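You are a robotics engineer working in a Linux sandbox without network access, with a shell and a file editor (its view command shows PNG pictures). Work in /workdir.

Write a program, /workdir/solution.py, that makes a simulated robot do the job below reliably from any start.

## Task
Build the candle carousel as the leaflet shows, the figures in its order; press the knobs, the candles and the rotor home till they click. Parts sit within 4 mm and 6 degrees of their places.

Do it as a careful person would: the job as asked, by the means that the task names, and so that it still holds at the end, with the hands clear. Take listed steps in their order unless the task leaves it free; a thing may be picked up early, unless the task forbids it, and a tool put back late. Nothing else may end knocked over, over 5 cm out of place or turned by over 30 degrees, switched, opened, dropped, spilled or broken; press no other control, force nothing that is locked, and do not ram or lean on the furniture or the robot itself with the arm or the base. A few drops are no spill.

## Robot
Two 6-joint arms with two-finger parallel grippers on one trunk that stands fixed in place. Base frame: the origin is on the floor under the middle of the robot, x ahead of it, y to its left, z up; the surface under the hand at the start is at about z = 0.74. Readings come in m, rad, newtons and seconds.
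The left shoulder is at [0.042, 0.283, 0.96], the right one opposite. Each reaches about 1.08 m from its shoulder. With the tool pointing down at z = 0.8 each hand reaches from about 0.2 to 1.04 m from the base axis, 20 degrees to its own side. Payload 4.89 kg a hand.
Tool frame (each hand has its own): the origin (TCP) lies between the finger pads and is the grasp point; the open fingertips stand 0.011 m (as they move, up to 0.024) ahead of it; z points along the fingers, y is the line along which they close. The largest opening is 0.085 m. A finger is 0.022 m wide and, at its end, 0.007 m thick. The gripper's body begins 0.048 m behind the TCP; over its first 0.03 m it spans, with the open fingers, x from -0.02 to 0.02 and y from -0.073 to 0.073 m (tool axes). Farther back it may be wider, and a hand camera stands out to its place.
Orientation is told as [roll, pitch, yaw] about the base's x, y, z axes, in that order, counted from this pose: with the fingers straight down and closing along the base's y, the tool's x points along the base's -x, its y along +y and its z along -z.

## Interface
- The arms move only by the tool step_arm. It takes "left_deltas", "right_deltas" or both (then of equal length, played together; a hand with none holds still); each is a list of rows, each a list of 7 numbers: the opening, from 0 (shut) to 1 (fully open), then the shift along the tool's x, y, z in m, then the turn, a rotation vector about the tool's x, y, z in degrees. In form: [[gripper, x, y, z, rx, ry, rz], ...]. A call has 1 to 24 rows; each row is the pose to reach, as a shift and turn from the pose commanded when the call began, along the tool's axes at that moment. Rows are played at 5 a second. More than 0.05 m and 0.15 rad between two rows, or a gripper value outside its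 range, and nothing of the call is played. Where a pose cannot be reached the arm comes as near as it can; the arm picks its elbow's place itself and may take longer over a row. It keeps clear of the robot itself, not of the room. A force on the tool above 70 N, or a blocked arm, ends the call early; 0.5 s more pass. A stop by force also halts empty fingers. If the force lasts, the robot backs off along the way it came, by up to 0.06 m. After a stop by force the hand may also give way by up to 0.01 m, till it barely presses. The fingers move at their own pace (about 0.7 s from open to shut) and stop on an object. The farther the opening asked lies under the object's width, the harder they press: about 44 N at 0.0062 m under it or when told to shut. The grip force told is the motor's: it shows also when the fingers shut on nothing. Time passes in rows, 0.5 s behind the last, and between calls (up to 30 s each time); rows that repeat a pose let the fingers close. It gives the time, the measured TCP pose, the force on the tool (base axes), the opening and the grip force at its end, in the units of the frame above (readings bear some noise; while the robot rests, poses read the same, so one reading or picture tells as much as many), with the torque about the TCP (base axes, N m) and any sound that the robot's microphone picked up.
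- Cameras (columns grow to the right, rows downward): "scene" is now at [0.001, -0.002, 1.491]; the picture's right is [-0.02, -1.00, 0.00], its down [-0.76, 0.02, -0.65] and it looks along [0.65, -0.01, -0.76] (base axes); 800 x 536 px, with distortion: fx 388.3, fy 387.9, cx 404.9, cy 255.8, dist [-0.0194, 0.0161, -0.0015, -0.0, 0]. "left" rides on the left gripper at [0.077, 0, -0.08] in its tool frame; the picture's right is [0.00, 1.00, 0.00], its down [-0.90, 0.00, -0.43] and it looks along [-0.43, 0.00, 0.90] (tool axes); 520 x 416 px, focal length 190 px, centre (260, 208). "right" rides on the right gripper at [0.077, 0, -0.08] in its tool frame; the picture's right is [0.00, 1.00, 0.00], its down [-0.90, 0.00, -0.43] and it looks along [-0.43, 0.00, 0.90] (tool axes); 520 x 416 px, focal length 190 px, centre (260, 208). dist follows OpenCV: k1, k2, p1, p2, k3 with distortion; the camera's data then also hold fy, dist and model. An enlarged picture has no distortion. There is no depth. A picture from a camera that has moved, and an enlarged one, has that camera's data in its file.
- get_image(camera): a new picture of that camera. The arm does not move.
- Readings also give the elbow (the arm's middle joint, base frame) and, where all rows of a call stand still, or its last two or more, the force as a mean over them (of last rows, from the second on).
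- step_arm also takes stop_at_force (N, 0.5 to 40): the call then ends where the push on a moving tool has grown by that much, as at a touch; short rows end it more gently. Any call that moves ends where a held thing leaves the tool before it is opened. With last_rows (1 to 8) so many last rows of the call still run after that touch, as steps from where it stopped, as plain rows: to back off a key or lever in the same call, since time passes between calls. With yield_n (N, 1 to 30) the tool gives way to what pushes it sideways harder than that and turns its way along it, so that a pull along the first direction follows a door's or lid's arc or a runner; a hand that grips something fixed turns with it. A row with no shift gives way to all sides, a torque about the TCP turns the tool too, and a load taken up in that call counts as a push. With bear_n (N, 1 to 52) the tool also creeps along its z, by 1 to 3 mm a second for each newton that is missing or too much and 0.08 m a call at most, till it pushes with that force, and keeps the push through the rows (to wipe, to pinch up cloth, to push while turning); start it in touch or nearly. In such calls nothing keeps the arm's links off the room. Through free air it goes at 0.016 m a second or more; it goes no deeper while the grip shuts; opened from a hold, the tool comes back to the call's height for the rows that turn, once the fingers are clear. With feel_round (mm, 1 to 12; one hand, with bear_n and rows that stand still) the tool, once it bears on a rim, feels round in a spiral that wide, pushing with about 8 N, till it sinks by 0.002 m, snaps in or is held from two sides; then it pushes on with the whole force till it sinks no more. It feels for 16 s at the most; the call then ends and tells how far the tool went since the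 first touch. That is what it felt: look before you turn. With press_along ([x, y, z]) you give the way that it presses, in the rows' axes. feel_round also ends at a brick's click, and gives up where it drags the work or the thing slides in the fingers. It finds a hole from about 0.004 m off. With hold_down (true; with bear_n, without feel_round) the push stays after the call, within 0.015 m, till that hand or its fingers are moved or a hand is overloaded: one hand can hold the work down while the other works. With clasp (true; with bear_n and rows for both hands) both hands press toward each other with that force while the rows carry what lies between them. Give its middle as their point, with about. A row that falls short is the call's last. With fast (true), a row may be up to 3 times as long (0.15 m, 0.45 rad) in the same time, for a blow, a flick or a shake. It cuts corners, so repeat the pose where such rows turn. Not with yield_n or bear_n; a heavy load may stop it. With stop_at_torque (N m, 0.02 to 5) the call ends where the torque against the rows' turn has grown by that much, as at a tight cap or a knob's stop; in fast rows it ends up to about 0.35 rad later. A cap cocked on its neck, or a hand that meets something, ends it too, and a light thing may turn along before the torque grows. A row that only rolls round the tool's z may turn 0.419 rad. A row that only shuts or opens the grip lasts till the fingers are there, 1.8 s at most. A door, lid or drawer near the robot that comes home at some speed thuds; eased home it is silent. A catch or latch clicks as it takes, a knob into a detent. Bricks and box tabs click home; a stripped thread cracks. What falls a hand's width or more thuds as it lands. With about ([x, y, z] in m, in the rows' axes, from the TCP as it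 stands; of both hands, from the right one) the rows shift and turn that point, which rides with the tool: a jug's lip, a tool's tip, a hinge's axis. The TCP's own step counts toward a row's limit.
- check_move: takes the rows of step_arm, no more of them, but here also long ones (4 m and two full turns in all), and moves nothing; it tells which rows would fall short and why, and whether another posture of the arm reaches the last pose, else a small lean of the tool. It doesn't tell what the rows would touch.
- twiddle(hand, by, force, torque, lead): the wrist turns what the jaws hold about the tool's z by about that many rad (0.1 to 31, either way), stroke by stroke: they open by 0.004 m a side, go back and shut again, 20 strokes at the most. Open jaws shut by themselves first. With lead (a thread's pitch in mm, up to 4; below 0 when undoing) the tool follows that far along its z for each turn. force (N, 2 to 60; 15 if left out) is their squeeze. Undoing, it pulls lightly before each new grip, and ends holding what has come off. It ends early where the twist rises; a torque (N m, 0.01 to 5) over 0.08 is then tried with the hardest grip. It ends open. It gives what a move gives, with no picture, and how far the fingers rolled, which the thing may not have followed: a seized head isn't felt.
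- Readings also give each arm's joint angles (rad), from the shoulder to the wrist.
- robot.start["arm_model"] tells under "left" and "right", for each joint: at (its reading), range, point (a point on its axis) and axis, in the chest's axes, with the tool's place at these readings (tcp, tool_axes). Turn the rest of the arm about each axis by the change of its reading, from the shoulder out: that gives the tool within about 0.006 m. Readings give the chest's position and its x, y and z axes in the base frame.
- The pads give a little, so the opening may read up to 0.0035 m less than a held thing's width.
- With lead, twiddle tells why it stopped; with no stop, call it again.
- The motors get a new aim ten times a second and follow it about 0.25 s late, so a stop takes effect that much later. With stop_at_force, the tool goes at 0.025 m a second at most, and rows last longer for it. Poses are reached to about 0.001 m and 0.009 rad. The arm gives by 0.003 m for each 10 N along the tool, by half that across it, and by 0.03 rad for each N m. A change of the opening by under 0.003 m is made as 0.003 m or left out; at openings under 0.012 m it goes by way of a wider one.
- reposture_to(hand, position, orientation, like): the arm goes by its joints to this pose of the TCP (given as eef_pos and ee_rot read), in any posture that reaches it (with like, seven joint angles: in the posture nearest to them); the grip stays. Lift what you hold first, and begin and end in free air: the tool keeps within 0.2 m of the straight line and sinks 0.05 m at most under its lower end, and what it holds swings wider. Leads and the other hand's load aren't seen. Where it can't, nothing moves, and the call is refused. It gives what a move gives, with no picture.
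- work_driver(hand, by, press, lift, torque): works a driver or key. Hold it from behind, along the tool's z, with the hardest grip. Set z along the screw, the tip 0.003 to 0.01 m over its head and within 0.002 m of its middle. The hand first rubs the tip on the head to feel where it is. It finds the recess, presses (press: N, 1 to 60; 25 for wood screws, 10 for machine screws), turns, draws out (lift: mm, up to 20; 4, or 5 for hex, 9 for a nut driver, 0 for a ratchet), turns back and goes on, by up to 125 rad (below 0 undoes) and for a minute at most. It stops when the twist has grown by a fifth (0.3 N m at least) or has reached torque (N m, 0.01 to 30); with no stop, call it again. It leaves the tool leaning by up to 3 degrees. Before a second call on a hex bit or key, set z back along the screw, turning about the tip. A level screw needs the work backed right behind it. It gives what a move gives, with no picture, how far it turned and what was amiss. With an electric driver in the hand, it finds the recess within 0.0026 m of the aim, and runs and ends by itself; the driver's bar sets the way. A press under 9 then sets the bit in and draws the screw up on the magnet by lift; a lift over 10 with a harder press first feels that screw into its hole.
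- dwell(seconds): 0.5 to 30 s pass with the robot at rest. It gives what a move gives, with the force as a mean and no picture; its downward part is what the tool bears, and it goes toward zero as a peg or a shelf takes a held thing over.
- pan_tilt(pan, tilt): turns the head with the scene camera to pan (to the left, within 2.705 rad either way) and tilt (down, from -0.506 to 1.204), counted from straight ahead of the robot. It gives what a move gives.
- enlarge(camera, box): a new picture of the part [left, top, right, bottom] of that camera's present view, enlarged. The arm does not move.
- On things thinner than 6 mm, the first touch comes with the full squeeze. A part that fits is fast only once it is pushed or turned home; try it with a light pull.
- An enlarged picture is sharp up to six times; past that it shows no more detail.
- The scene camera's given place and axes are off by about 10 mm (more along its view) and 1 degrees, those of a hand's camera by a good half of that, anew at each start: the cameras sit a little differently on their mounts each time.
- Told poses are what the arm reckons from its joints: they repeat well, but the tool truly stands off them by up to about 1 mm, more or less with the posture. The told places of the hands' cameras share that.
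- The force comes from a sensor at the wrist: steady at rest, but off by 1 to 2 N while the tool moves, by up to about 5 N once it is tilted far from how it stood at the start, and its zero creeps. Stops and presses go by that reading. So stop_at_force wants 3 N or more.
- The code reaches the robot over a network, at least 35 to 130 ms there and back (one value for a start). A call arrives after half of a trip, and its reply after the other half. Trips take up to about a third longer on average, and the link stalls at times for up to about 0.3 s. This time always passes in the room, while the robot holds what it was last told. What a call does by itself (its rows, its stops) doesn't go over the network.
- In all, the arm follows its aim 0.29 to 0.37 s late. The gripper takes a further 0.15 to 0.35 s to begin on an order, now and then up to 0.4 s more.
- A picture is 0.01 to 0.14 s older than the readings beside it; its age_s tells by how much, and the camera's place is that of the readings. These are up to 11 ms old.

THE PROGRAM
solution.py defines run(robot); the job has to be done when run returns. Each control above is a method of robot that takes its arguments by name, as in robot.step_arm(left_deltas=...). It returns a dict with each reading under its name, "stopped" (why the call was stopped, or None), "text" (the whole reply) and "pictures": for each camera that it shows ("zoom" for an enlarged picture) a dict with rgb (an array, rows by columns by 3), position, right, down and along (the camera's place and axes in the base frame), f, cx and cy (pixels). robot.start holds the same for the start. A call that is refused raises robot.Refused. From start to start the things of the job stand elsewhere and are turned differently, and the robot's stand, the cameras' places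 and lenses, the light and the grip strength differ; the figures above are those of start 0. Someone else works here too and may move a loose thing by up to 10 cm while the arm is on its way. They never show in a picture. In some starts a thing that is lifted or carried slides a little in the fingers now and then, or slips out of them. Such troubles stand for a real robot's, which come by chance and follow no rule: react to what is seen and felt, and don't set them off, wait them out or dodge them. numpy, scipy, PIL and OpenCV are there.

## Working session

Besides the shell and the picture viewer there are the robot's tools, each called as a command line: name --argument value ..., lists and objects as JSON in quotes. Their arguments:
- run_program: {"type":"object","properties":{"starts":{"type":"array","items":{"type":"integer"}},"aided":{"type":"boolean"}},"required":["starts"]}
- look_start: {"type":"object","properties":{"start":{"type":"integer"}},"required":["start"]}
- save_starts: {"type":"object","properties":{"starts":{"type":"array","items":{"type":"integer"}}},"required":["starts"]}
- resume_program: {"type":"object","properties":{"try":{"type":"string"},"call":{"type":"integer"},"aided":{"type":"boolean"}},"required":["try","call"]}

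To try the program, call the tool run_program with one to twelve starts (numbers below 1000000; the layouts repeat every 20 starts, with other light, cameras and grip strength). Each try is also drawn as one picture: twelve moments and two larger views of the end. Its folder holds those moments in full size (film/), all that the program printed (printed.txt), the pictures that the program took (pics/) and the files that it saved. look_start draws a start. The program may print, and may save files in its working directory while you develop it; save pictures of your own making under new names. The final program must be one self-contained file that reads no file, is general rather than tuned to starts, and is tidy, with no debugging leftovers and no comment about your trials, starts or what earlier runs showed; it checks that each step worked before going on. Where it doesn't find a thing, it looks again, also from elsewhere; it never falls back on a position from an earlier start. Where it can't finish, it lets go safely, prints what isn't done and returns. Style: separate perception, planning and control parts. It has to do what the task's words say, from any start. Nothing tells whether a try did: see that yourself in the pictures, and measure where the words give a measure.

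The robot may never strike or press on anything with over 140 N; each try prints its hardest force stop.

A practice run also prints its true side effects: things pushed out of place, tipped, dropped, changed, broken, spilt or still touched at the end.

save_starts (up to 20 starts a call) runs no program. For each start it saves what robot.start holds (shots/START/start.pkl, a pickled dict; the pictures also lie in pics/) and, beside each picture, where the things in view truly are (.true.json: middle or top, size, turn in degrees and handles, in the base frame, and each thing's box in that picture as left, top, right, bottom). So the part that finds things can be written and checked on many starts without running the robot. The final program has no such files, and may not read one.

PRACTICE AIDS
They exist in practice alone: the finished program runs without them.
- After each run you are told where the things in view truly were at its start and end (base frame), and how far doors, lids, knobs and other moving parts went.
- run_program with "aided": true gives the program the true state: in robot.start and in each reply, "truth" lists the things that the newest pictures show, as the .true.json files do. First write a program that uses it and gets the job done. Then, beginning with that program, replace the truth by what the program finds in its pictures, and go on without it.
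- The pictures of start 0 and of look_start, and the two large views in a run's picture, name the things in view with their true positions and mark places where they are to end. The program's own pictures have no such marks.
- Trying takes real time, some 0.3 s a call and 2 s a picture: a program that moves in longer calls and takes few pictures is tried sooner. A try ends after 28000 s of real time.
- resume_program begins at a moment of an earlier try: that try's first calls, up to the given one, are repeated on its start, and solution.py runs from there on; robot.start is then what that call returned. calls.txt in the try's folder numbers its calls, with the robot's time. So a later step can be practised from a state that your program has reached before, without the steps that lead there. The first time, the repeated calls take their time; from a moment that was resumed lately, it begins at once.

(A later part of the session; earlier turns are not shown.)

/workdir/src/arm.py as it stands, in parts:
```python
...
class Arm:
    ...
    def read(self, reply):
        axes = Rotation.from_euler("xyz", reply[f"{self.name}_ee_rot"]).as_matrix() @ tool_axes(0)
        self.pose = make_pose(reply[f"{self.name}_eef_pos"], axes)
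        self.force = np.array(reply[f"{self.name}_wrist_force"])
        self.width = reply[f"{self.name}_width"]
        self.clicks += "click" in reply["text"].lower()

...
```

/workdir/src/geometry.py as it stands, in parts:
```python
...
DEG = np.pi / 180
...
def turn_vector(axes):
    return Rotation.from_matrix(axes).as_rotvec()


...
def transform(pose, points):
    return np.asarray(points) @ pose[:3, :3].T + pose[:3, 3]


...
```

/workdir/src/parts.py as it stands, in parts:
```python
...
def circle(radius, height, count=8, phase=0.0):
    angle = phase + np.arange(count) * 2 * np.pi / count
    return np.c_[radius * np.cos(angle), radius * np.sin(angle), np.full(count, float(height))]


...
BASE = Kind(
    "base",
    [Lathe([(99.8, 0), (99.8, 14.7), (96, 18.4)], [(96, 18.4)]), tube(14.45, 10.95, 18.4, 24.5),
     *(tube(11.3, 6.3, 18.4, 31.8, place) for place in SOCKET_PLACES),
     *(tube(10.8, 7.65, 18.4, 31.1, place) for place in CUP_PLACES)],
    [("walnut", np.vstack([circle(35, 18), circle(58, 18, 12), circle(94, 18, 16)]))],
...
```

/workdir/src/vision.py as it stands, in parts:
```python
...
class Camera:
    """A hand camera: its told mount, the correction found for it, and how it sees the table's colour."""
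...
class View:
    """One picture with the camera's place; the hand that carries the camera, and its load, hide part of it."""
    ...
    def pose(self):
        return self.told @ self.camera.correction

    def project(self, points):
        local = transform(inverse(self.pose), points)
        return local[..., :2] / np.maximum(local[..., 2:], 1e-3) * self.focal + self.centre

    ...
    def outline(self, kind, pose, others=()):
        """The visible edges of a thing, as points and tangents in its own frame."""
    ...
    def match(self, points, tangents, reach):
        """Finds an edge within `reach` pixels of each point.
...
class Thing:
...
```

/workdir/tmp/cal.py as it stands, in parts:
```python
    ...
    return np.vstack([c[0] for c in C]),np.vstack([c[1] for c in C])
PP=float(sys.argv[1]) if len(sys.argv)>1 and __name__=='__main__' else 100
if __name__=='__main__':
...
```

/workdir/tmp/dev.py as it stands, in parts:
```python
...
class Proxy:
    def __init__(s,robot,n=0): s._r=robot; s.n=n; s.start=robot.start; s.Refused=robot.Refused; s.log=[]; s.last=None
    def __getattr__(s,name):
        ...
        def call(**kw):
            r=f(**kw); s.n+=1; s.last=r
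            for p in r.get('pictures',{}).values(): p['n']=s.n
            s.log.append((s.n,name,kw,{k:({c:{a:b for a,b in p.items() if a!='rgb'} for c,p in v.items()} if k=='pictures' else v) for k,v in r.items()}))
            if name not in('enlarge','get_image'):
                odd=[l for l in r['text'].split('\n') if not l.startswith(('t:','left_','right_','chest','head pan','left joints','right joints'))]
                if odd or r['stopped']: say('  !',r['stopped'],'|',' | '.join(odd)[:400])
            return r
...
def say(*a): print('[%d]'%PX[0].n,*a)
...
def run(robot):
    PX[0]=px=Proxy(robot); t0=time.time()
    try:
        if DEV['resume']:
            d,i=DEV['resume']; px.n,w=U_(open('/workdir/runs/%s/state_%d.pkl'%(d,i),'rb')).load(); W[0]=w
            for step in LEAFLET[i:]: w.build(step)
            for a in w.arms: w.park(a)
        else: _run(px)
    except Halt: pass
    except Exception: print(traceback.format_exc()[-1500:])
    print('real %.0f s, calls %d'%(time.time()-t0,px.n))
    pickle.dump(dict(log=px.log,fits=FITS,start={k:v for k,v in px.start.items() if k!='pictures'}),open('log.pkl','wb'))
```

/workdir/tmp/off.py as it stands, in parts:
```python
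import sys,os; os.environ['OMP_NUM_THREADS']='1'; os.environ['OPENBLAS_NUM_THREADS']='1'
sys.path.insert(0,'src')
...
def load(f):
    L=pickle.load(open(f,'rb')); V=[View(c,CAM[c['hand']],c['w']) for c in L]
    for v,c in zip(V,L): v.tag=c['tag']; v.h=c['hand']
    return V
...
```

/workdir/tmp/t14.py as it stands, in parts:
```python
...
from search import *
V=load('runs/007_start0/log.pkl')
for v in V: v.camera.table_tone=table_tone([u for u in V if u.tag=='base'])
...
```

run_program --starts '[1]'

```text
start 1: the program ran to its end; ended at 211 s after 157 calls; force stops 0; side effects: none; picture: runs/011_start1/film.png
truly, at the start (base frame, m): carousel base middle [0.423, 0.051, 0.756], turned 122.0 degrees; spindle bearing middle [0.652, -0.296, 0.749], turned -140.0 degrees; carousel spindle middle [0.672, -0.148, 0.832], turned 92.0 degrees; carousel turntable middle [0.489, 0.288, 0.752], turned -157.0 degrees; wooden fir middle [0.409, -0.14, 0.766], turned -166.0 degrees; wooden snowman middle [0.55, -0.278, 0.763], turned 140.0 degrees; wooden gnome middle [0.546, -0.177, 0.766], turned 55.0 degrees; carousel post middle [0.669, -0.079, 0.819], turned 92.0 degrees; carousel post middle [0.675, -0.217, 0.819], turned 92.0 degrees; carousel crossbar middle [0.684, 0.107, 0.745], turned -109.0 degrees; post knob middle [0.867, -0.204, 0.749], turned 33.0 degrees; post knob middle [0.776, -0.166, 0.749], turned 1.0 degrees; carousel rotor middle [0.672, 0.306, 0.761], turned 101.0 degrees; carousel candle middle [0.617, -0.081, 0.778], turned 92.0 degrees; carousel candle middle [0.619, -0.127, 0.778], turned 92.0 degrees; carousel candle middle [0.621, -0.173, 0.778], turned 92.0 degrees
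truly, at the end (base frame, m): carousel base middle [0.423, 0.051, 0.756], turned 122.0 degrees; carousel spindle middle [0.504, 0.006, 0.761], turned 51.0 degrees; carousel turntable middle [0.428, 0.019, 0.79], turned -141.0 degrees; wooden fir middle [0.409, -0.14, 0.766], turned -166.0 degrees; wooden snowman middle [0.55, -0.278, 0.763], turned 140.0 degrees; wooden gnome middle [0.307, 0.015, 0.749], turned 166.0 degrees; carousel post middle [0.669, -0.079, 0.819], turned 92.0 degrees; carousel post middle [0.675, -0.217, 0.819], turned 92.0 degrees; carousel crossbar middle [0.684, 0.107, 0.745], turned -109.0 degrees; post knob middle [0.867, -0.204, 0.749], turned 33.0 degrees; post knob middle [0.776, -0.166, 0.749], turned 1.0 degrees; carousel rotor middle [0.672, 0.306, 0.761], turned 101.0 degrees; carousel candle middle [0.617, -0.081, 0.778], turned 92.0 degrees; carousel candle middle [0.619, -0.127, 0.778], turned 92.0 degrees; carousel candle middle [0.621, -0.173, 0.778], turned 92.0 degrees; carousel candle middle [0.623, -0.219, 0.778], turned 92.0 degrees
0.3]
[124]   play 3  True F [-0.8 -1.3  1.5] w16.8 err [0.2 0.  0. ] part [ -2.9 -10.7 207. ]
[126]   play 8 4 True F [ 0.  -1.1  1.1] w16.8 err [-0.2  0.   0.2] part [ -2.5 -10.3 200.2]
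[127]   ! stopped in row 3 (left hand): the force on the tool changed by as much as was asked; the commanded pose now lies on the row's line, as far along as the tool got | stopped in row 3 (left hand): the force on the tool changed by as much as was asked; the commanded pose now lies on the row's line, as far along as the tool got
[127]   play 39 6 False F [-0.4 -1.2  3.2] w16.8 err [ 0.4 -0.5 -0. ] part [ -3.2 -10.5 200.1]
[128]   ! None | heard: thud
[128]   play 1  True F [-0.7 -1.3  1.4] w23.5 err [ 0.3 -0.4 -0. ] part [ -3.1 -10.5 200.1]
[131]   fit#22 measure_built turntable q0.31 [ 0.   0.1  0.2 -0.4  0.4 -4.9]
[131]  built turntable [ -3.1 -10.6 200.3] lean 3.9
[131] STEP 3 gnome 
[131]  plan gnome left pick 30/-0/0 place 43/-4/2 cost 0.3
[134]   play 3  True F [ 0.  -0.3 -0.2] w33.5 err [ 0.5  1.  -0.7] part 
[135]   fit#23 sharpen gnome q0.74 [-0.2 -0.5  0.6  0.   0.   0. ]
[136]   play 3  True F [-0.3  0.   0.4] w33.5 err [ 0.3  0.  -0.2] part 
[137]   play 9 4 True F [0.1 0.1 0. ] w33.5 err [ 0.1  0.1 -0.1] part 
[138]   fit#24 take gnome q0.61 [ 0.  -0.   0.3  0.   0.   0. ]
[139]   play 1  True F [ 0.  -0.1  0. ] w23.2 err [ 0.1  0.1 -0.1] part 
[140]   play 6 12 True F [ 0.1  0.1 -0.3] w23.2 err [ 0.1  0.3 -0.2] part [-258.5   18.3   26.7]
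[141]   fit#25 measure_load gnome q0.84 [ 0.2 -0.   0.4 -0.2 -0.   0. ]
[145]   play 3  True F [-0.1 -0.5  0. ] w23.2 err [-0.8 -0.5 -0.4] part [ 15.4  28.9 259. ]
[147]   fit#26 measure_build base q0.72 [-1.  -1.8  0.3  0.  -0.   0.1]
[147]   fit#27 measure_built turntable q0.17 [-0.4  0.6  1.8  2.   0.7  1.8]
[148]   play 3  True F [0.  0.4 0.1] w23.2 err [-0.7 -0.3  0.2] part [-20.8  20.  239.2]
[149]   fit#28 measure_load gnome q0.82 [ 0.1  0.3 -0.3  0.1  0.  -0. ]
[150]   play 3  True F [-0.5 -0.6 -0.2] w23.2 err [0.2 0.  0.2] part [-20.1  20.  222.2]
[152]   play 8 4 True F [-0.2 -0.1  0.2] w23.2 err [ 0.3 -0.1 -0.3] part [-20.2  20.5 214.8]
[153]   play 10 6 True F [-0.1 -0.1  0.2] w23.2 err [-0.  -0.2 -0.1] part [-19.5  21.4 205. ]
[154]   ! None | heard: thud
[154]   play 1  True F [-0.4 -0.3  0. ] w30.5 err [-0.1 -0.2 -0.1] part [-19.6  21.4 205. ]
[157]   fit#29 measure_built gnome q0.09 [ 1.4 -0.   0.5  6.9  7.5  0.2]
[157]  built gnome [-20.3  20.3 205.5] lean 14.1
[157] STEP 4 snowman 
real 245 s, calls 157
```

```bash
cd /workdir && cut -c1-200 runs/011_start1/printed.txt | head -90; tail -3 runs/011_start1/calls.txt
```

```text
[2]   play 3  True F [ 0.4  0.6 -0.7] w85.3 err [-0.3  0.  -0.1] part 
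[19]   play 2  True F [ 0.3 -0.4  0.3] w85.3 err [-0.2  0.2 -0.2] part 
[34] STEP 0 bearing 
[34]  plan bearing left pick -75/15/0 place -72/15/-0 cost 1.6
[45]   cal 5 q0.42 [ 1.5  0.5 -1.7  0.  -0.   0.3] [ 0.2  2.3 -2.3  0.8  0.2 -0.4]
[48]   play 3  True F [-1.5 -0.8  0.9] w30.0 err [-0.1 -0.5 -0.5] part 
[49]   fit#1 sharpen bearing q0.82 [-1.1 -0.5  0.2  0.   0.   0. ]
[49]  plan bearing left pick -75/15/0 place -72/15/0 cost 0.9
[52]   play 3  True F [-0.6 -0.9  1. ] w30.0 err [-0.4 -0.4  0.1] part 
[53]   fit#2 sharpen bearing q0.66 [ 0.6 -1.2 -0.2  0.   0.   0. ]
[55]   play 9 4 True F [-1.5 -1.   1.5] w30.0 err [ 0.6 -0.1 -0. ] part 
[56]   fit#3 take bearing q0.49 [0.1 0.3 1.2 0.  0.  0. ]
[57]   play 1  True F [-1.1 -1.1  1.5] w18.7 err [ 0.6 -0.1 -0. ] part 
[58]   play 5 12 True F [-1.7 -0.6  0.5] w18.7 err [ 0.3  0.2 -0. ] part [-415.5   -6.3   27.3]
[59]   fit#4 measure_load bearing q0.71 [ 0.9 -1.4 -0.7  0.3 -0.2  0. ]
[63]   play 3  True F [-2.4 -1.1  0.5] w18.7 err [ 0.4  0.1 -0.7] part [ -9.1 -34.2  63.6]
[65]   fit#5 measure_build base q0.32 [ 0.9 -0.3 -0.9  0.  -0.   0.2]
[66]   play 3  True F [-1.1 -1.8  0.6] w18.7 err [0.3 0.6 0.2] part [ 0.3 -0.6 44.7]
[67]   fit#6 measure_load bearing q0.76 [-0.2  0.5 -0.2  0.1  0.2  0. ]
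[68]   play 3  True F [-1.3 -0.7  1.1] w18.7 err [0.5 0.5 0.3] part [ 0.1 -0.7 27.8]
[70]   ! stopped in row 4 (left hand): the force on the tool changed by as much as was asked; the commanded pose now lies on the row's line, as far along as the tool got | stopped in row 4 (left hand)
[70]   play 8 4 False F [-1.2 -0.6  1.5] w18.7 err [ 0.4  0.4 -0. ] part [ 0.1 -0.7 26.2]
[71]   play 1  True F [-1.1 -0.9  1.6] w25.5 err [ 0.4  0.4 -0. ] part [ 0.1 -0.7 26.2]
[72]   play 3  True F [-1.1 -0.4  0.6] w25.5 err [0.4 0.2 0.3] part 
[74]   fit#7 measure_built bearing q0.25 [-0.4  2.1  2.4 -8.8  8.7 -0. ]
[74]  built bearing [ 2.1 -1.5 28.6] lean 12.3
[74] STEP 1 spindle 
[74]  plan spindle left pick 93/-0/0 place 93/-8/9 cost 0.3
[78]   play 3  True F [0.5 0.3 0.1] w15.5 err [ 0.3  0.  -0.1] part 
[79]   fit#8 sharpen spindle q0.64 [ 0.5  0.4 -0.9  0.   0.   0. ]
[79]  plan spindle left pick 93/-0/0 place 93/-8/9 cost 0.3
[82]   play 3  True F [-0.1  0.1  0. ] w15.5 err [0.3 0.5 0. ] part 
[83]   fit#9 sharpen spindle q0.66 [-0.1  0.2 -0.5  0.   0.   0. ]
[84]   play 3  True F [-0.2  0.   0.2] w15.5 err [ 0.2 -0.1 -0.1] part 
[85]   play 9 4 True F [-0.7  0.6  0.3] w15.5 err [-0.3 -0.3 -0.2] part 
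[86]   fit#10 take spindle q0.73 [-0.   0.1 -0.2  0.   0.   0. ]
[87]   play 1  True F [0.1 0.5 0.3] w5.5 err [-0.2 -0.3 -0.1] part 
[88]   play 6 12 True F [-0.2  0.3 -0.5] w5.5 err [ 0.1 -0.4  0.4] part [-304.3  -99.6   31.8]
[89]   fit#11 measure_load spindle q0.84 [-0.6  0.3  0.3  0.2  0.1 -0. ]
[93]   play 3  True F [-0.9  0.   0.3] w5.5 err [-0.1  0.5  0.8] part [20.4 27.7 92.7]
[95]   fit#12 measure_build base q0.73 [ 2.1 -0.5  1.2 -0.   0.  -0.5]
[95]   fit#13 measure_built bearing q0.61 [-0.  -2.1  3.6  7.3 -0.9 -0.1]
[97]   fit#14 measure_load spindle q0.90 [-0.2  0.7 -0.4  0.3  0.1 -0. ]
[98]   play 3  True F [-0.7  0.4 -0.6] w5.5 err [ 0.1  0.1 -0.2] part [-0.5 -3.3 52.8]
[100]   play 7 4 True F [ 0.1 -0.5 -0.3] w5.5 err [ 0.4 -0.   0.5] part [-0.4 -2.5 46.5]
[101]   play 14 6 True F [-0.8  0.2  0.3] w5.5 err [ 0.3 -0.4  0.4] part [ 0.3 -0.5 32.6]
[102]   play 1  True F [-0.8 -0.1  0.6] w12.7 err [ 0.3 -0.4  0.4] part [ 0.1 -0.4 32.6]
[105]   fit#15 measure_built spindle q0.85 [-0.1 -0.9 -2.4  2.1 -3.2  0. ]
[105]  built spindle [-0.4  0.1 30.3] lean 4.6
[105] STEP 2 turntable 
[105]  plan turntable left pick -37/42/0 place -26/38/-1 cost 1.0
[108]   play 3  True F [-0.4 -1.1  1.9] w26.7 err [0.1 0.4 0.2] part 
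[109]   fit#16 sharpen turntable q0.61 [-0.1 -0.5 -0.8  0.   0.  -0. ]
[110]   play 3  True F [-0.9 -1.7  1.9] w26.7 err [-0.3 -0.   0.3] part 
[111]   play 10 4 True F [-0.9 -1.7  1.7] w26.7 err [-0.4 -0.   0.2] part 
[112]   fit#17 take turntable q0.59 [ 0.1  0.1 -0.1  0.   0.  -0.2]
[113]   play 1  True F [-0.4 -1.5  2.4] w16.8 err [-0.5 -0.   0.4] part 
[114]   play 6 12 True F [-0.8 -1.8  1.5] w16.8 err [-0.9 -0.  -0.3] part [ 164.2 -186.5   25.3]
[115]   fit#18 measure_load turntable q0.40 [ 1.  -1.   0.2 -1.3 -1.3 -0.4]
[119]   play 3  True F [-0.3 -1.5  0.8] w16.8 err [0.5 0.2 0.6] part [ 16.5 -31.7 245.2]
[121]   fit#19 measure_build base q0.79 [-0.6  2.2 -1.2 -0.   0.  -0.5]
[121]   fit#20 measure_built spindle q0.63 [ 0.3  0.6 -0.9 -1.8 -1.3 -0. ]
[122]   play 3  True F [-0.5 -0.8  1.3] w16.8 err [-0.   0.6  0.3] part [ -2.4 -12.1 224.2]
[123]   fit#21 measure_load turntable q0.46 [ 0.  -0.4 -0.2 -0.3  0.3 -0.3]
[124]   play 3  True F [-0.8 -1.3  1.5] w16.8 err [0.2 0.  0. ] part [ -2.9 -10.7 207. ]
[126]   play 8 4 True F [ 0.  -1.1  1.1] w16.8 err [-0.2  0.   0.2] part [ -2.5 -10.3 200.2]
[127]   ! stopped in row 3 (left hand): the force on the tool changed by as much as was asked; the commanded pose now lies on the row's line, as far along as the tool got | stopped in row 3 (left hand
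[127]   play 39 6 False F [-0.4 -1.2  3.2] w16.8 err [ 0.4 -0.5 -0. ] part [ -3.2 -10.5 200.1]
[128]   ! None | heard: thud
[128]   play 1  True F [-0.7 -1.3  1.4] w23.5 err [ 0.3 -0.4 -0. ] part [ -3.1 -10.5 200.1]
[131]   fit#22 measure_built turntable q0.31 [ 0.   0.1  0.2 -0.4  0.4 -4.9]
[131]  built turntable [ -3.1 -10.6 200.3] lean 3.9
[131] STEP 3 gnome 
[131]  plan gnome left pick 30/-0/0 place 43/-4/2 cost 0.3
[134]   play 3  True F [ 0.  -0.3 -0.2] w33.5 err [ 0.5  1.  -0.7] part 
[135]   fit#23 sharpen gnome q0.74 [-0.2 -0.5  0.6  0.   0.   0. ]
[136]   play 3  True F [-0.3  0.   0.4] w33.5 err [ 0.3  0.  -0.2] part 
[137]   play 9 4 True F [0.1 0.1 0. ] w33.5 err [ 0.1  0.1 -0.1] part 
[138]   fit#24 take gnome q0.61 [ 0.  -0.   0.3  0.   0.   0. ]
[139]   play 1  True F [ 0.  -0.1  0. ] w23.2 err [ 0.1  0.1 -0.1] part 
[140]   play 6 12 True F [ 0.1  0.1 -0.3] w23.2 err [ 0.1  0.3 -0.2] part [-258.5   18.3   26.7]
[141]   fit#25 measure_load gnome q0.84 [ 0.2 -0.   0.4 -0.2 -0.   0. ]
[145]   play 3  True F [-0.1 -0.5  0. ] w23.2 err [-0.8 -0.5 -0.4] part [ 15.4  28.9 259. ]
[147]   fit#26 measure_build base q0.72 [-1.  -1.8  0.3  0.  -0.   0.1]
[147]   fit#27 measure_built turntable q0.17 [-0.4  0.6  1.8  2.   0.7  1.8]
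[148]   play 3  True F [0.  0.4 0.1] w23.2 err [-0.7 -0.3  0.2] part [-20.8  20.  239.2]
[149]   fit#28 measure_load gnome q0.82 [ 0.1  0.3 -0.3  0.1  0.  -0. ]
[150]   play 3  True F [-0.5 -0.6 -0.2] w23.2 err [0.2 0.  0.2] part [-20.1  20.  222.2]
[152]   play 8 4 True F [-0.2 -0.1  0.2] w23.2 err [ 0.3 -0.1 -0.3] part [-20.2  20.5 214.8]
[153]   play 10 6 True F [-0.1 -0.1  0.2] w23.2 err [-0.  -0.2 -0.1] part [-19.5  21.4 205. ]
155 211.0 s step_arm
156 211.0 s enlarge
157 211.1 s enlarge
```

View /workdir/runs/011_start1/film.png

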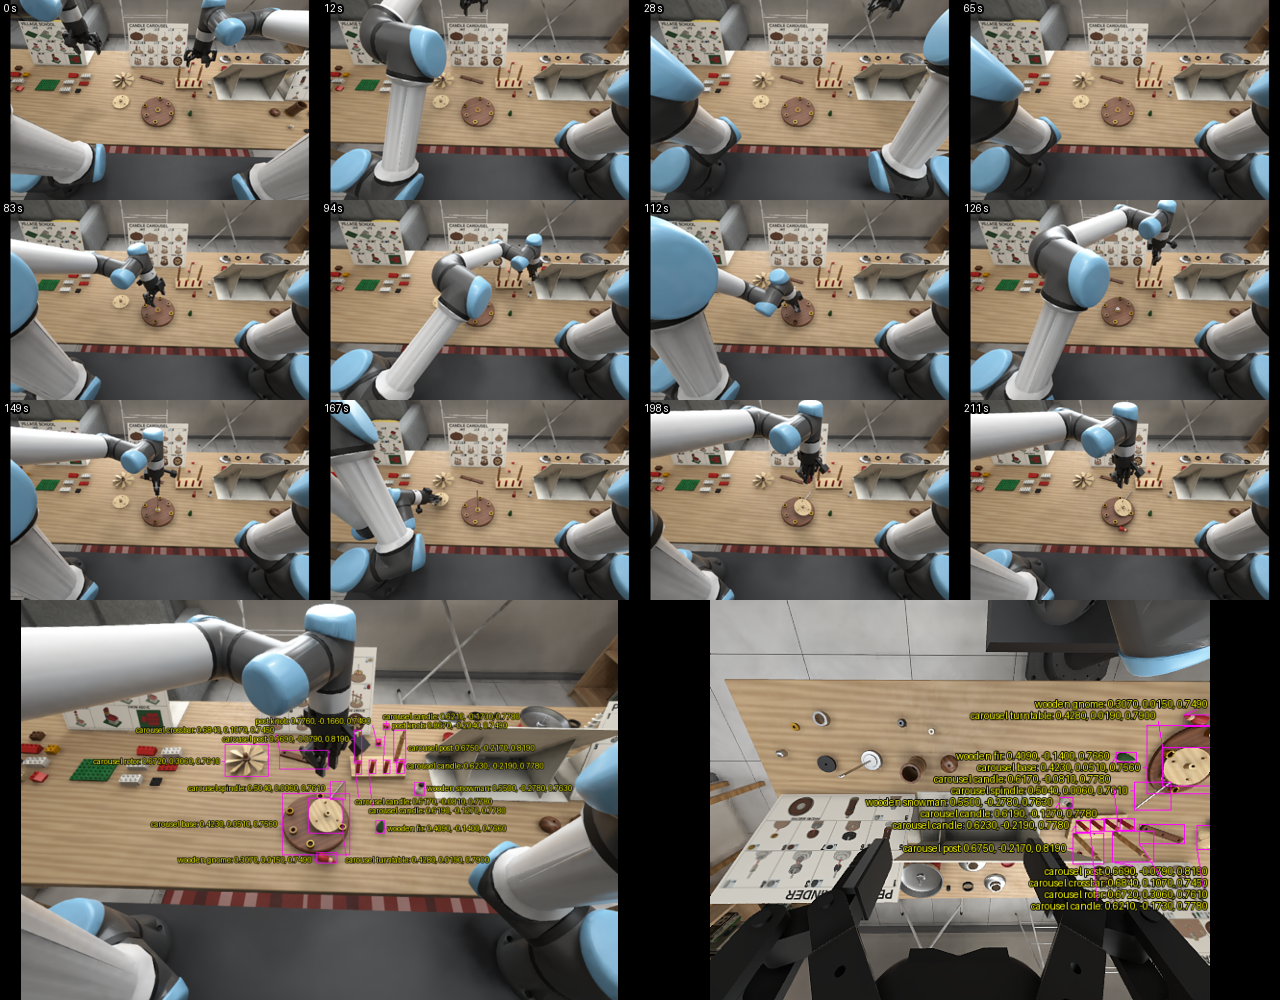

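```bash
cd /workdir && cat > tmp/lg.py <<'E'
import sys,os; os.environ['OMP_NUM_THREADS']='1'; os.environ['OPENBLAS_NUM_THREADS']='1'
sys.path.insert(0,'/workdir/src')
from leaflet import *
import pickle,time,glob,json
np.set_printoptions(precision=2,suppress=True,linewidth=190)
KINDS={k.name:k for k in list(globals().values()) if isinstance(k,Kind)}
def rundir(s): return sorted(glob.glob('/workdir/runs/%s*'%s))[-1] if not os.path.isdir('/workdir/runs/'+s) else '/workdir/runs/'+s
def getlog(s): d=rundir(s); L=pickle.load(open(d+'/log.pkl','rb')); L['dir']=d; return L
def picfile(d,n):
    f=glob.glob(d+'/pics/%03d_*.png'%n); return f[0] if f else None
def mkview(L,r,cam=None):
    if cam is None:
        cam=Camera.__new__(Camera); cam.mount=r['mount']; cam.correction=r['corr'].copy(); cam.table_tone=r['tone']
    f=picfile(L['dir'],r['n']); assert f,r['n']
    v=View(dict(r['pic'],rgb=cv2.imread(f)[...,::-1].copy()),cam,r['opening'],r['load'] and Thing(KINDS[r['load'][0]],r['load'][1])); v.n=r['n']; return v
def getfit(L,i):
    F=L['fits'][i]; return F,[mkview(L,r) for r in F['views']],Thing(KINDS[F['kind']],F['pose'],F['q']),[Thing(KINDS[k],p) for k,p in F['others']]
def overlay(v,things,scale=1,others=(),text=''):
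    im=cv2.resize(v.rgb[...,::-1],None,fx=scale,fy=scale,interpolation=cv2.INTER_CUBIC).copy()
    for t in things:
        P,T=v.outline(t.kind,t.pose,others)
        if not len(P): continue
        W=transform(t.pose,P); uv=v.project(W); _,g,c=v.match(W,T@t.pose[:3,:3].T,2)
        for p,ok in zip(uv,(c>.5)&(abs(g)<1.3)): cv2.circle(im,tuple(np.round(((p+.5)*scale-.5)*8).astype(int)),8,(0,255,0) if ok else (255,0,255),-1,cv2.LINE_AA,3)
    cv2.putText(im,text,(4,16),0,.5,(255,255,0),2)
    return im
def sheet(ims,cols,f='/workdir/tmp/a.png'):
    h=max(i.shape[0] for i in ims); w=max(i.shape[1] for i in ims); M=np.zeros((-(-len(ims)//cols)*h,min(cols,len(ims))*w,3),np.uint8)
    for k,i in enumerate(ims): M[k//cols*h:k//cols*h+i.shape[0],k%cols*w:k%cols*w+i.shape[1]]=i
    cv2.imwrite(f,M)
def vec(T): return np.r_[T[:3,3]*1000,turn_vector(T[:3,:3])/DEG]
def dvec(a,b): return np.r_[(b[:3,3]-a[:3,3])*1000,turn_vector(b[:3,:3]@a[:3,:3].T)/DEG]
if __name__=='__main__' and len(sys.argv)>2 and sys.argv[0].endswith('lg.py'):
    L=getlog(sys.argv[1]); ims=[]
    for a in sys.argv[2:]:
        i,*w=a.split(':'); F,V,t,o=getfit(L,int(i))
        for k,v in enumerate(V):
            if not w or str(k) in w[0]: ims.append(overlay(v,[t],1,o,'#%s %s %s q%.2f n%d'%(i,F['who'],F['kind'],F['q'],v.n)))
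    sheet(ims,3 if len(ims)!=4 else 2)
E
python tmp/lg.py 011 0 5
```

```text
Traceback (most recent call last):
  File "/workdir/tmp/lg.py", line 36, in <module>
    i,*w=a.split(':'); F,V,t,o=getfit(L,int(i))
                               ~~~~~~^^^^^^^^^^
  File "/workdir/tmp/lg.py", line 17, in getfit
    F=L['fits'][i]; return F,[mkview(L,r) for r in F['views']],Thing(KINDS[F['kind']],F['pose'],F['q']),[Thing(KINDS[k],p) for k,p in F['others']]
                              ~~~~~~^^^^^
  File "/workdir/tmp/lg.py", line 14, in mkview
    f=picfile(L['dir'],r['n']); assert f,r['n']
                                       ^
AssertionError: 41
```

View /workdir/tmp/a.png

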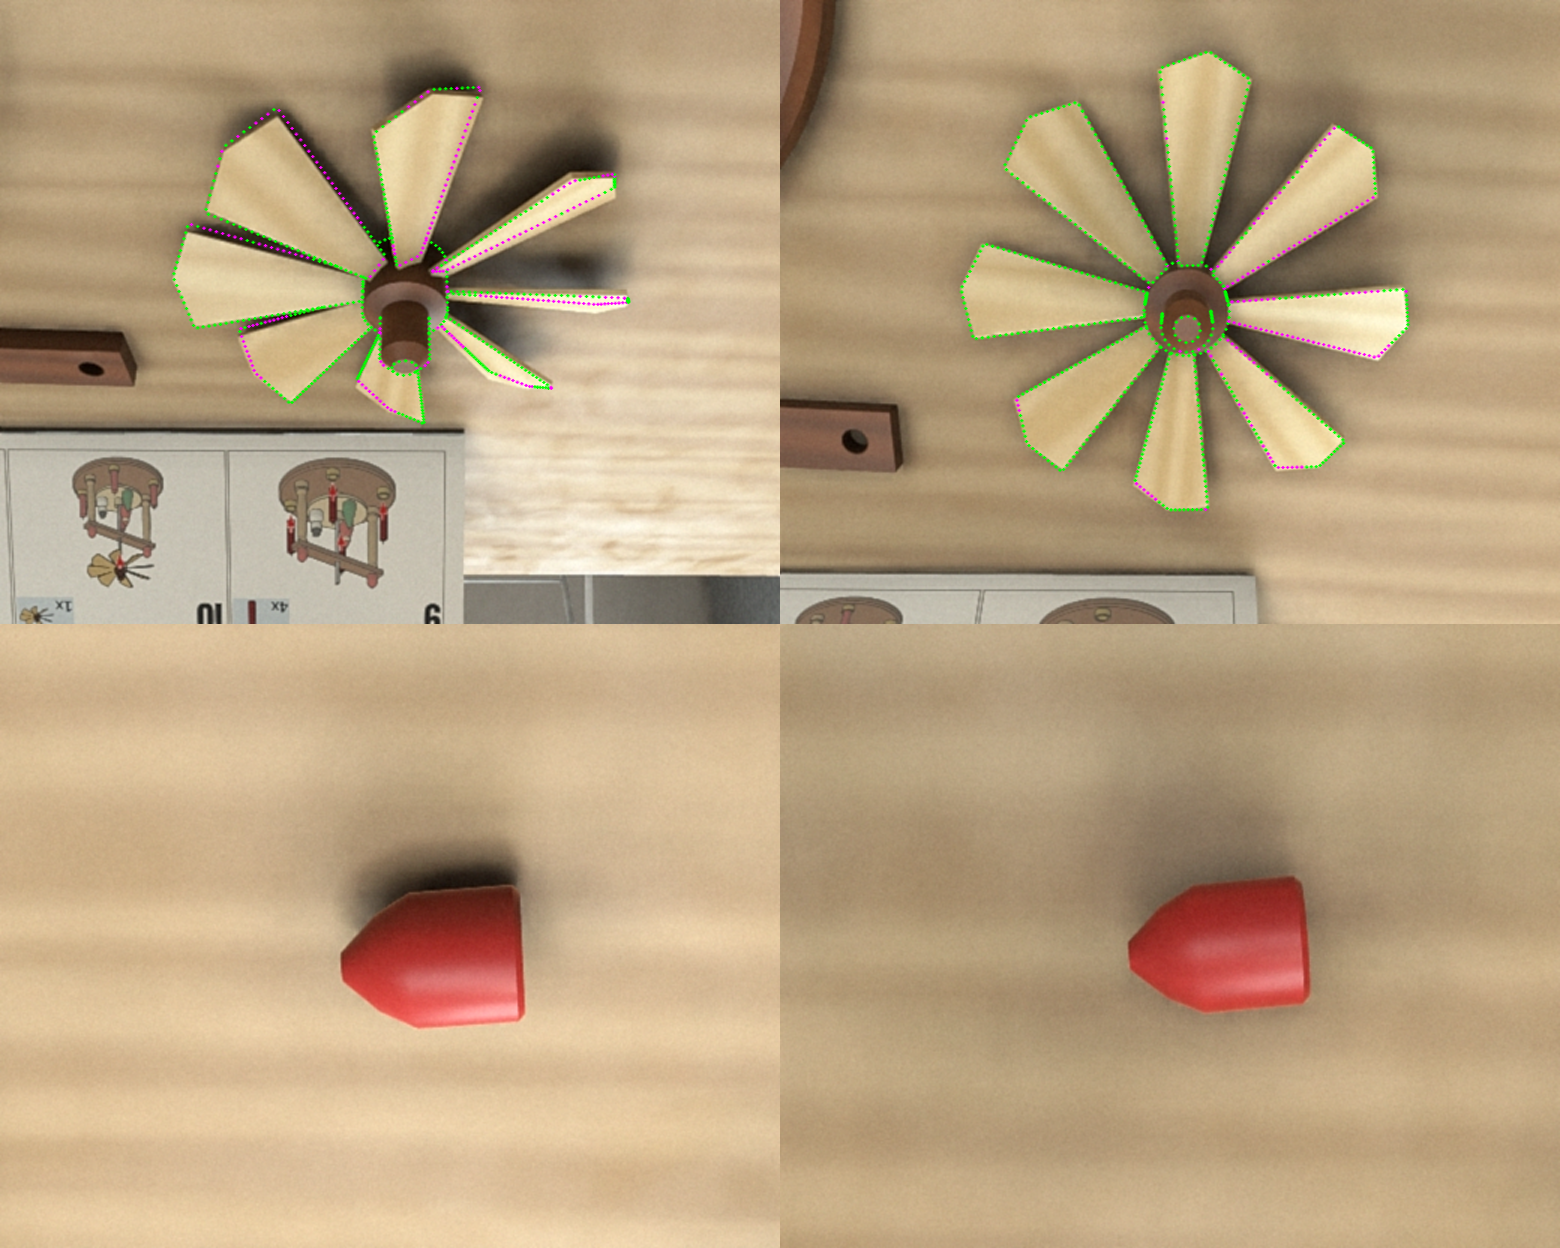

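```bash
cd /workdir && ls runs/011_start1/pics/*.png | xargs -n1 basename | tr '\n' ' '; python - <<'E'
s=open('/workdir/tmp/dev.py').read()
s=s.replace("""            for p in r.get('pictures',{}).values(): p['n']=s.n
""","""            for p in r.get('pictures',{}).values(): p['n']=s.n; s.pics[s.n]=cv2.imencode('.jpg',p['rgb'][...,::-1],[cv2.IMWRITE_JPEG_QUALITY,98,cv2.IMWRITE_JPEG_SAMPLING_FACTOR,cv2.IMWRITE_JPEG_SAMPLING_FACTOR_444])[1]
""").replace("s.log=[]; s.last=None","s.log=[]; s.last=None; s.pics={}").replace("dict(log=px.log,","dict(log=px.log,pics=px.pics,")
s=s.replace("""if odd or r['stopped']: say('  !',r['stopped'],'|',' | '.join(odd)[:400])""","""odd=[l for l in odd if 'by as much as was asked' not in l]
                if odd: say('  !',' | '.join(odd)[:400])""")
open('/workdir/tmp/dev.py','w').write(s)
s=open('/workdir/tmp/lg.py').read()
s=s.replace("""    f=picfile(L['dir'],r['n']); assert f,r['n']
    v=View(dict(r['pic'],rgb=cv2.imread(f)[...,::-1].copy())""","""    v=View(dict(r['pic'],rgb=picture(L,r['n'])[...,::-1].copy())""")
s=s.replace("def mkview","def picture(L,n): return cv2.imdecode(L['pics'][n],1) if 'pics' in L else cv2.imread(picfile(L['dir'],n))\ndef mkview")
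open('/workdir/tmp/lg.py','w').write(s)
E
cat > tmp/q.py <<'E'
exec(open('tmp/lg.py').read())
L=getlog('011'); F=L['fits'][0]; t=Thing(BASE,F['pose'])
ims=[overlay(mkview(L,r),[t],1.5) for r in F['views'] if picfile(L['dir'],r['n'])]
sheet(ims,2)
for n,name,kw,r in L['log'][33:45]:
    if name=='enlarge': p=r['pictures']['zoom']; print(n,kw,{k:p[k] for k in p if k not in('right','down','along')})
    else: print(n,r['t'],r['left_eef_pos'],len(kw['left_deltas']) if 'left_deltas' in kw else 0)
E
python tmp/q.py
```

```text
000_left.png 000_right.png 000_scene.png 005_zoom.png 006_zoom.png 008_zoom.png 009_zoom.png 012_zoom.png 013_zoom.png 015_zoom.png 016_zoom.png 019_zoom.png 020_zoom.png 025_zoom.png 026_zoom.png 028_zoom.png 029_zoom.png 032_zoom.png 033_zoom.png 036_zoom.png 037_zoom.png 039_zoom.png 040_zoom.png 045_zoom.png 047_zoom.png 050_zoom.png 052_zoom.png 055_zoom.png 057_zoom.png 060_zoom.png 062_zoom.png 064_zoom.png 068_zoom.png 072_zoom.png 074_zoom.png 075_zoom.png 078_zoom.png 079_zoom.png 081_zoom.png 083_zoom.png 088_zoom.png 089_zoom.png 093_zoom.png 095_zoom.png 097_zoom.png 100_zoom.png 103_zoom.png 107_zoom.png 109_zoom.png 110_zoom.png 112_zoom.png 113_zoom.png 115_zoom.png 118_zoom.png 124_zoom.png 125_zoom.png 128_zoom.png 130_zoom.png 133_zoom.png 137_zoom.png 139_zoom.png 140_zoom.png 142_zoom.png 143_zoom.png 145_zoom.png 147_zoom.png 153_zoom.png 154_zoom.png 156_zoom.png 159_zoom.png 162_zoom.png 165_zoom.png 168_zoom.png 169_zoom.png 171_zoom.png 172_zoom.png 174_zoom.png 176_zoom.png 182_zoom.png 183_zoom.png 34 {'camera': 'right', 'box': [213, 0, 500, 230]} {'position': array([ 0.43, -0.03,  1.23]), 'f': 344.2, 'cx': 85.5, 'cy': 376.2, 'age_s': 0.091, 'n': 34}
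35 65.1 [0.3804, 0.6199, 1.1995] 0
36 70.2 [0.4194, 0.0519, 0.8826] 22
37 {'camera': 'left', 'box': [122, 6, 395, 224]} {'position': array([ 0.37, -0.03,  0.93]), 'f': 362.4, 'cx': 262.9, 'cy': 385.1, 'age_s': 0.075, 'n': 37}
38 73.5 [0.4701, 0.0494, 0.844] 12
39 {'camera': 'left', 'box': [92, 0, 422, 264]} {'position': array([0.39, 0.05, 0.92]), 'f': 299.8, 'cx': 264.7, 'cy': 327.8, 'age_s': 0.075, 'n': 39}
40 75.9 [0.3619, 0.0492, 0.9087] 8
41 {'camera': 'left', 'box': [156, 39, 362, 203]} {'position': array([0.25, 0.05, 0.93]), 'f': 480.3, 'cx': 262.5, 'cy': 427.6, 'age_s': 0.093, 'n': 41}
42 79.4 [0.4369, 0.018, 0.8516] 13
43 {'camera': 'left', 'box': [93, 0, 425, 266]} {'position': array([0.39, 0.09, 0.92]), 'f': 297.6, 'cx': 261.6, 'cy': 325.3, 'age_s': 0.094, 'n': 43}
44 82.6 [0.4176, 0.0444, 0.8829] 12
45 {'camera': 'left', 'box': [122, 7, 394, 224]} {'position': array([0.47, 0.13, 0.93]), 'f': 363.8, 'cx': 263.8, 'cy': 384.8, 'age_s': 0.09, 'n': 45}
```

View /workdir/tmp/a.png

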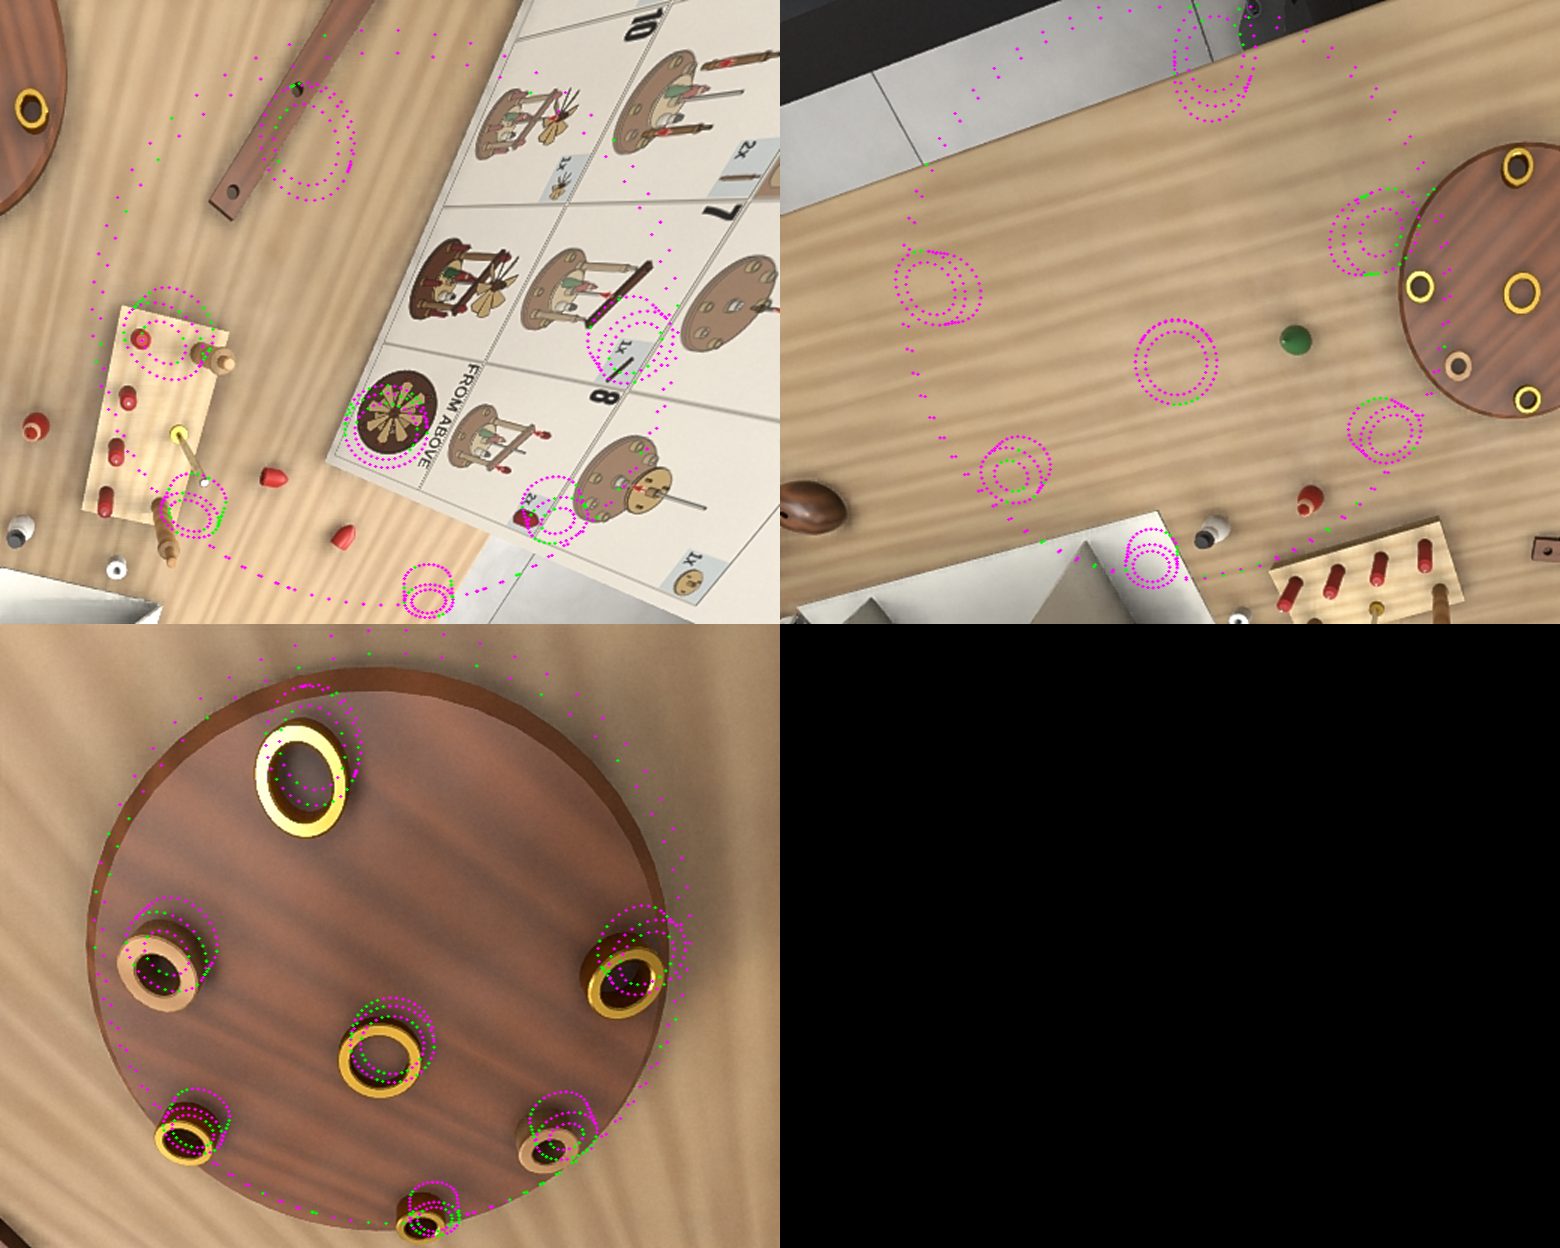

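```bash
cd /workdir && python - <<'E'
s=open('/workdir/tmp/lg.py').read()
s=s.replace("cv2.imread(picfile(L['dir'],n))","cv2.imread(sorted(glob.glob(L['dir']+'/pics/*_zoom.png'))[[e[0] for e in L['log'] if e[1]=='enlarge'].index(n)])")
open('/workdir/tmp/lg.py','w').write(s)
E
python tmp/lg.py 011 0 5
```

```text
(no output)
```

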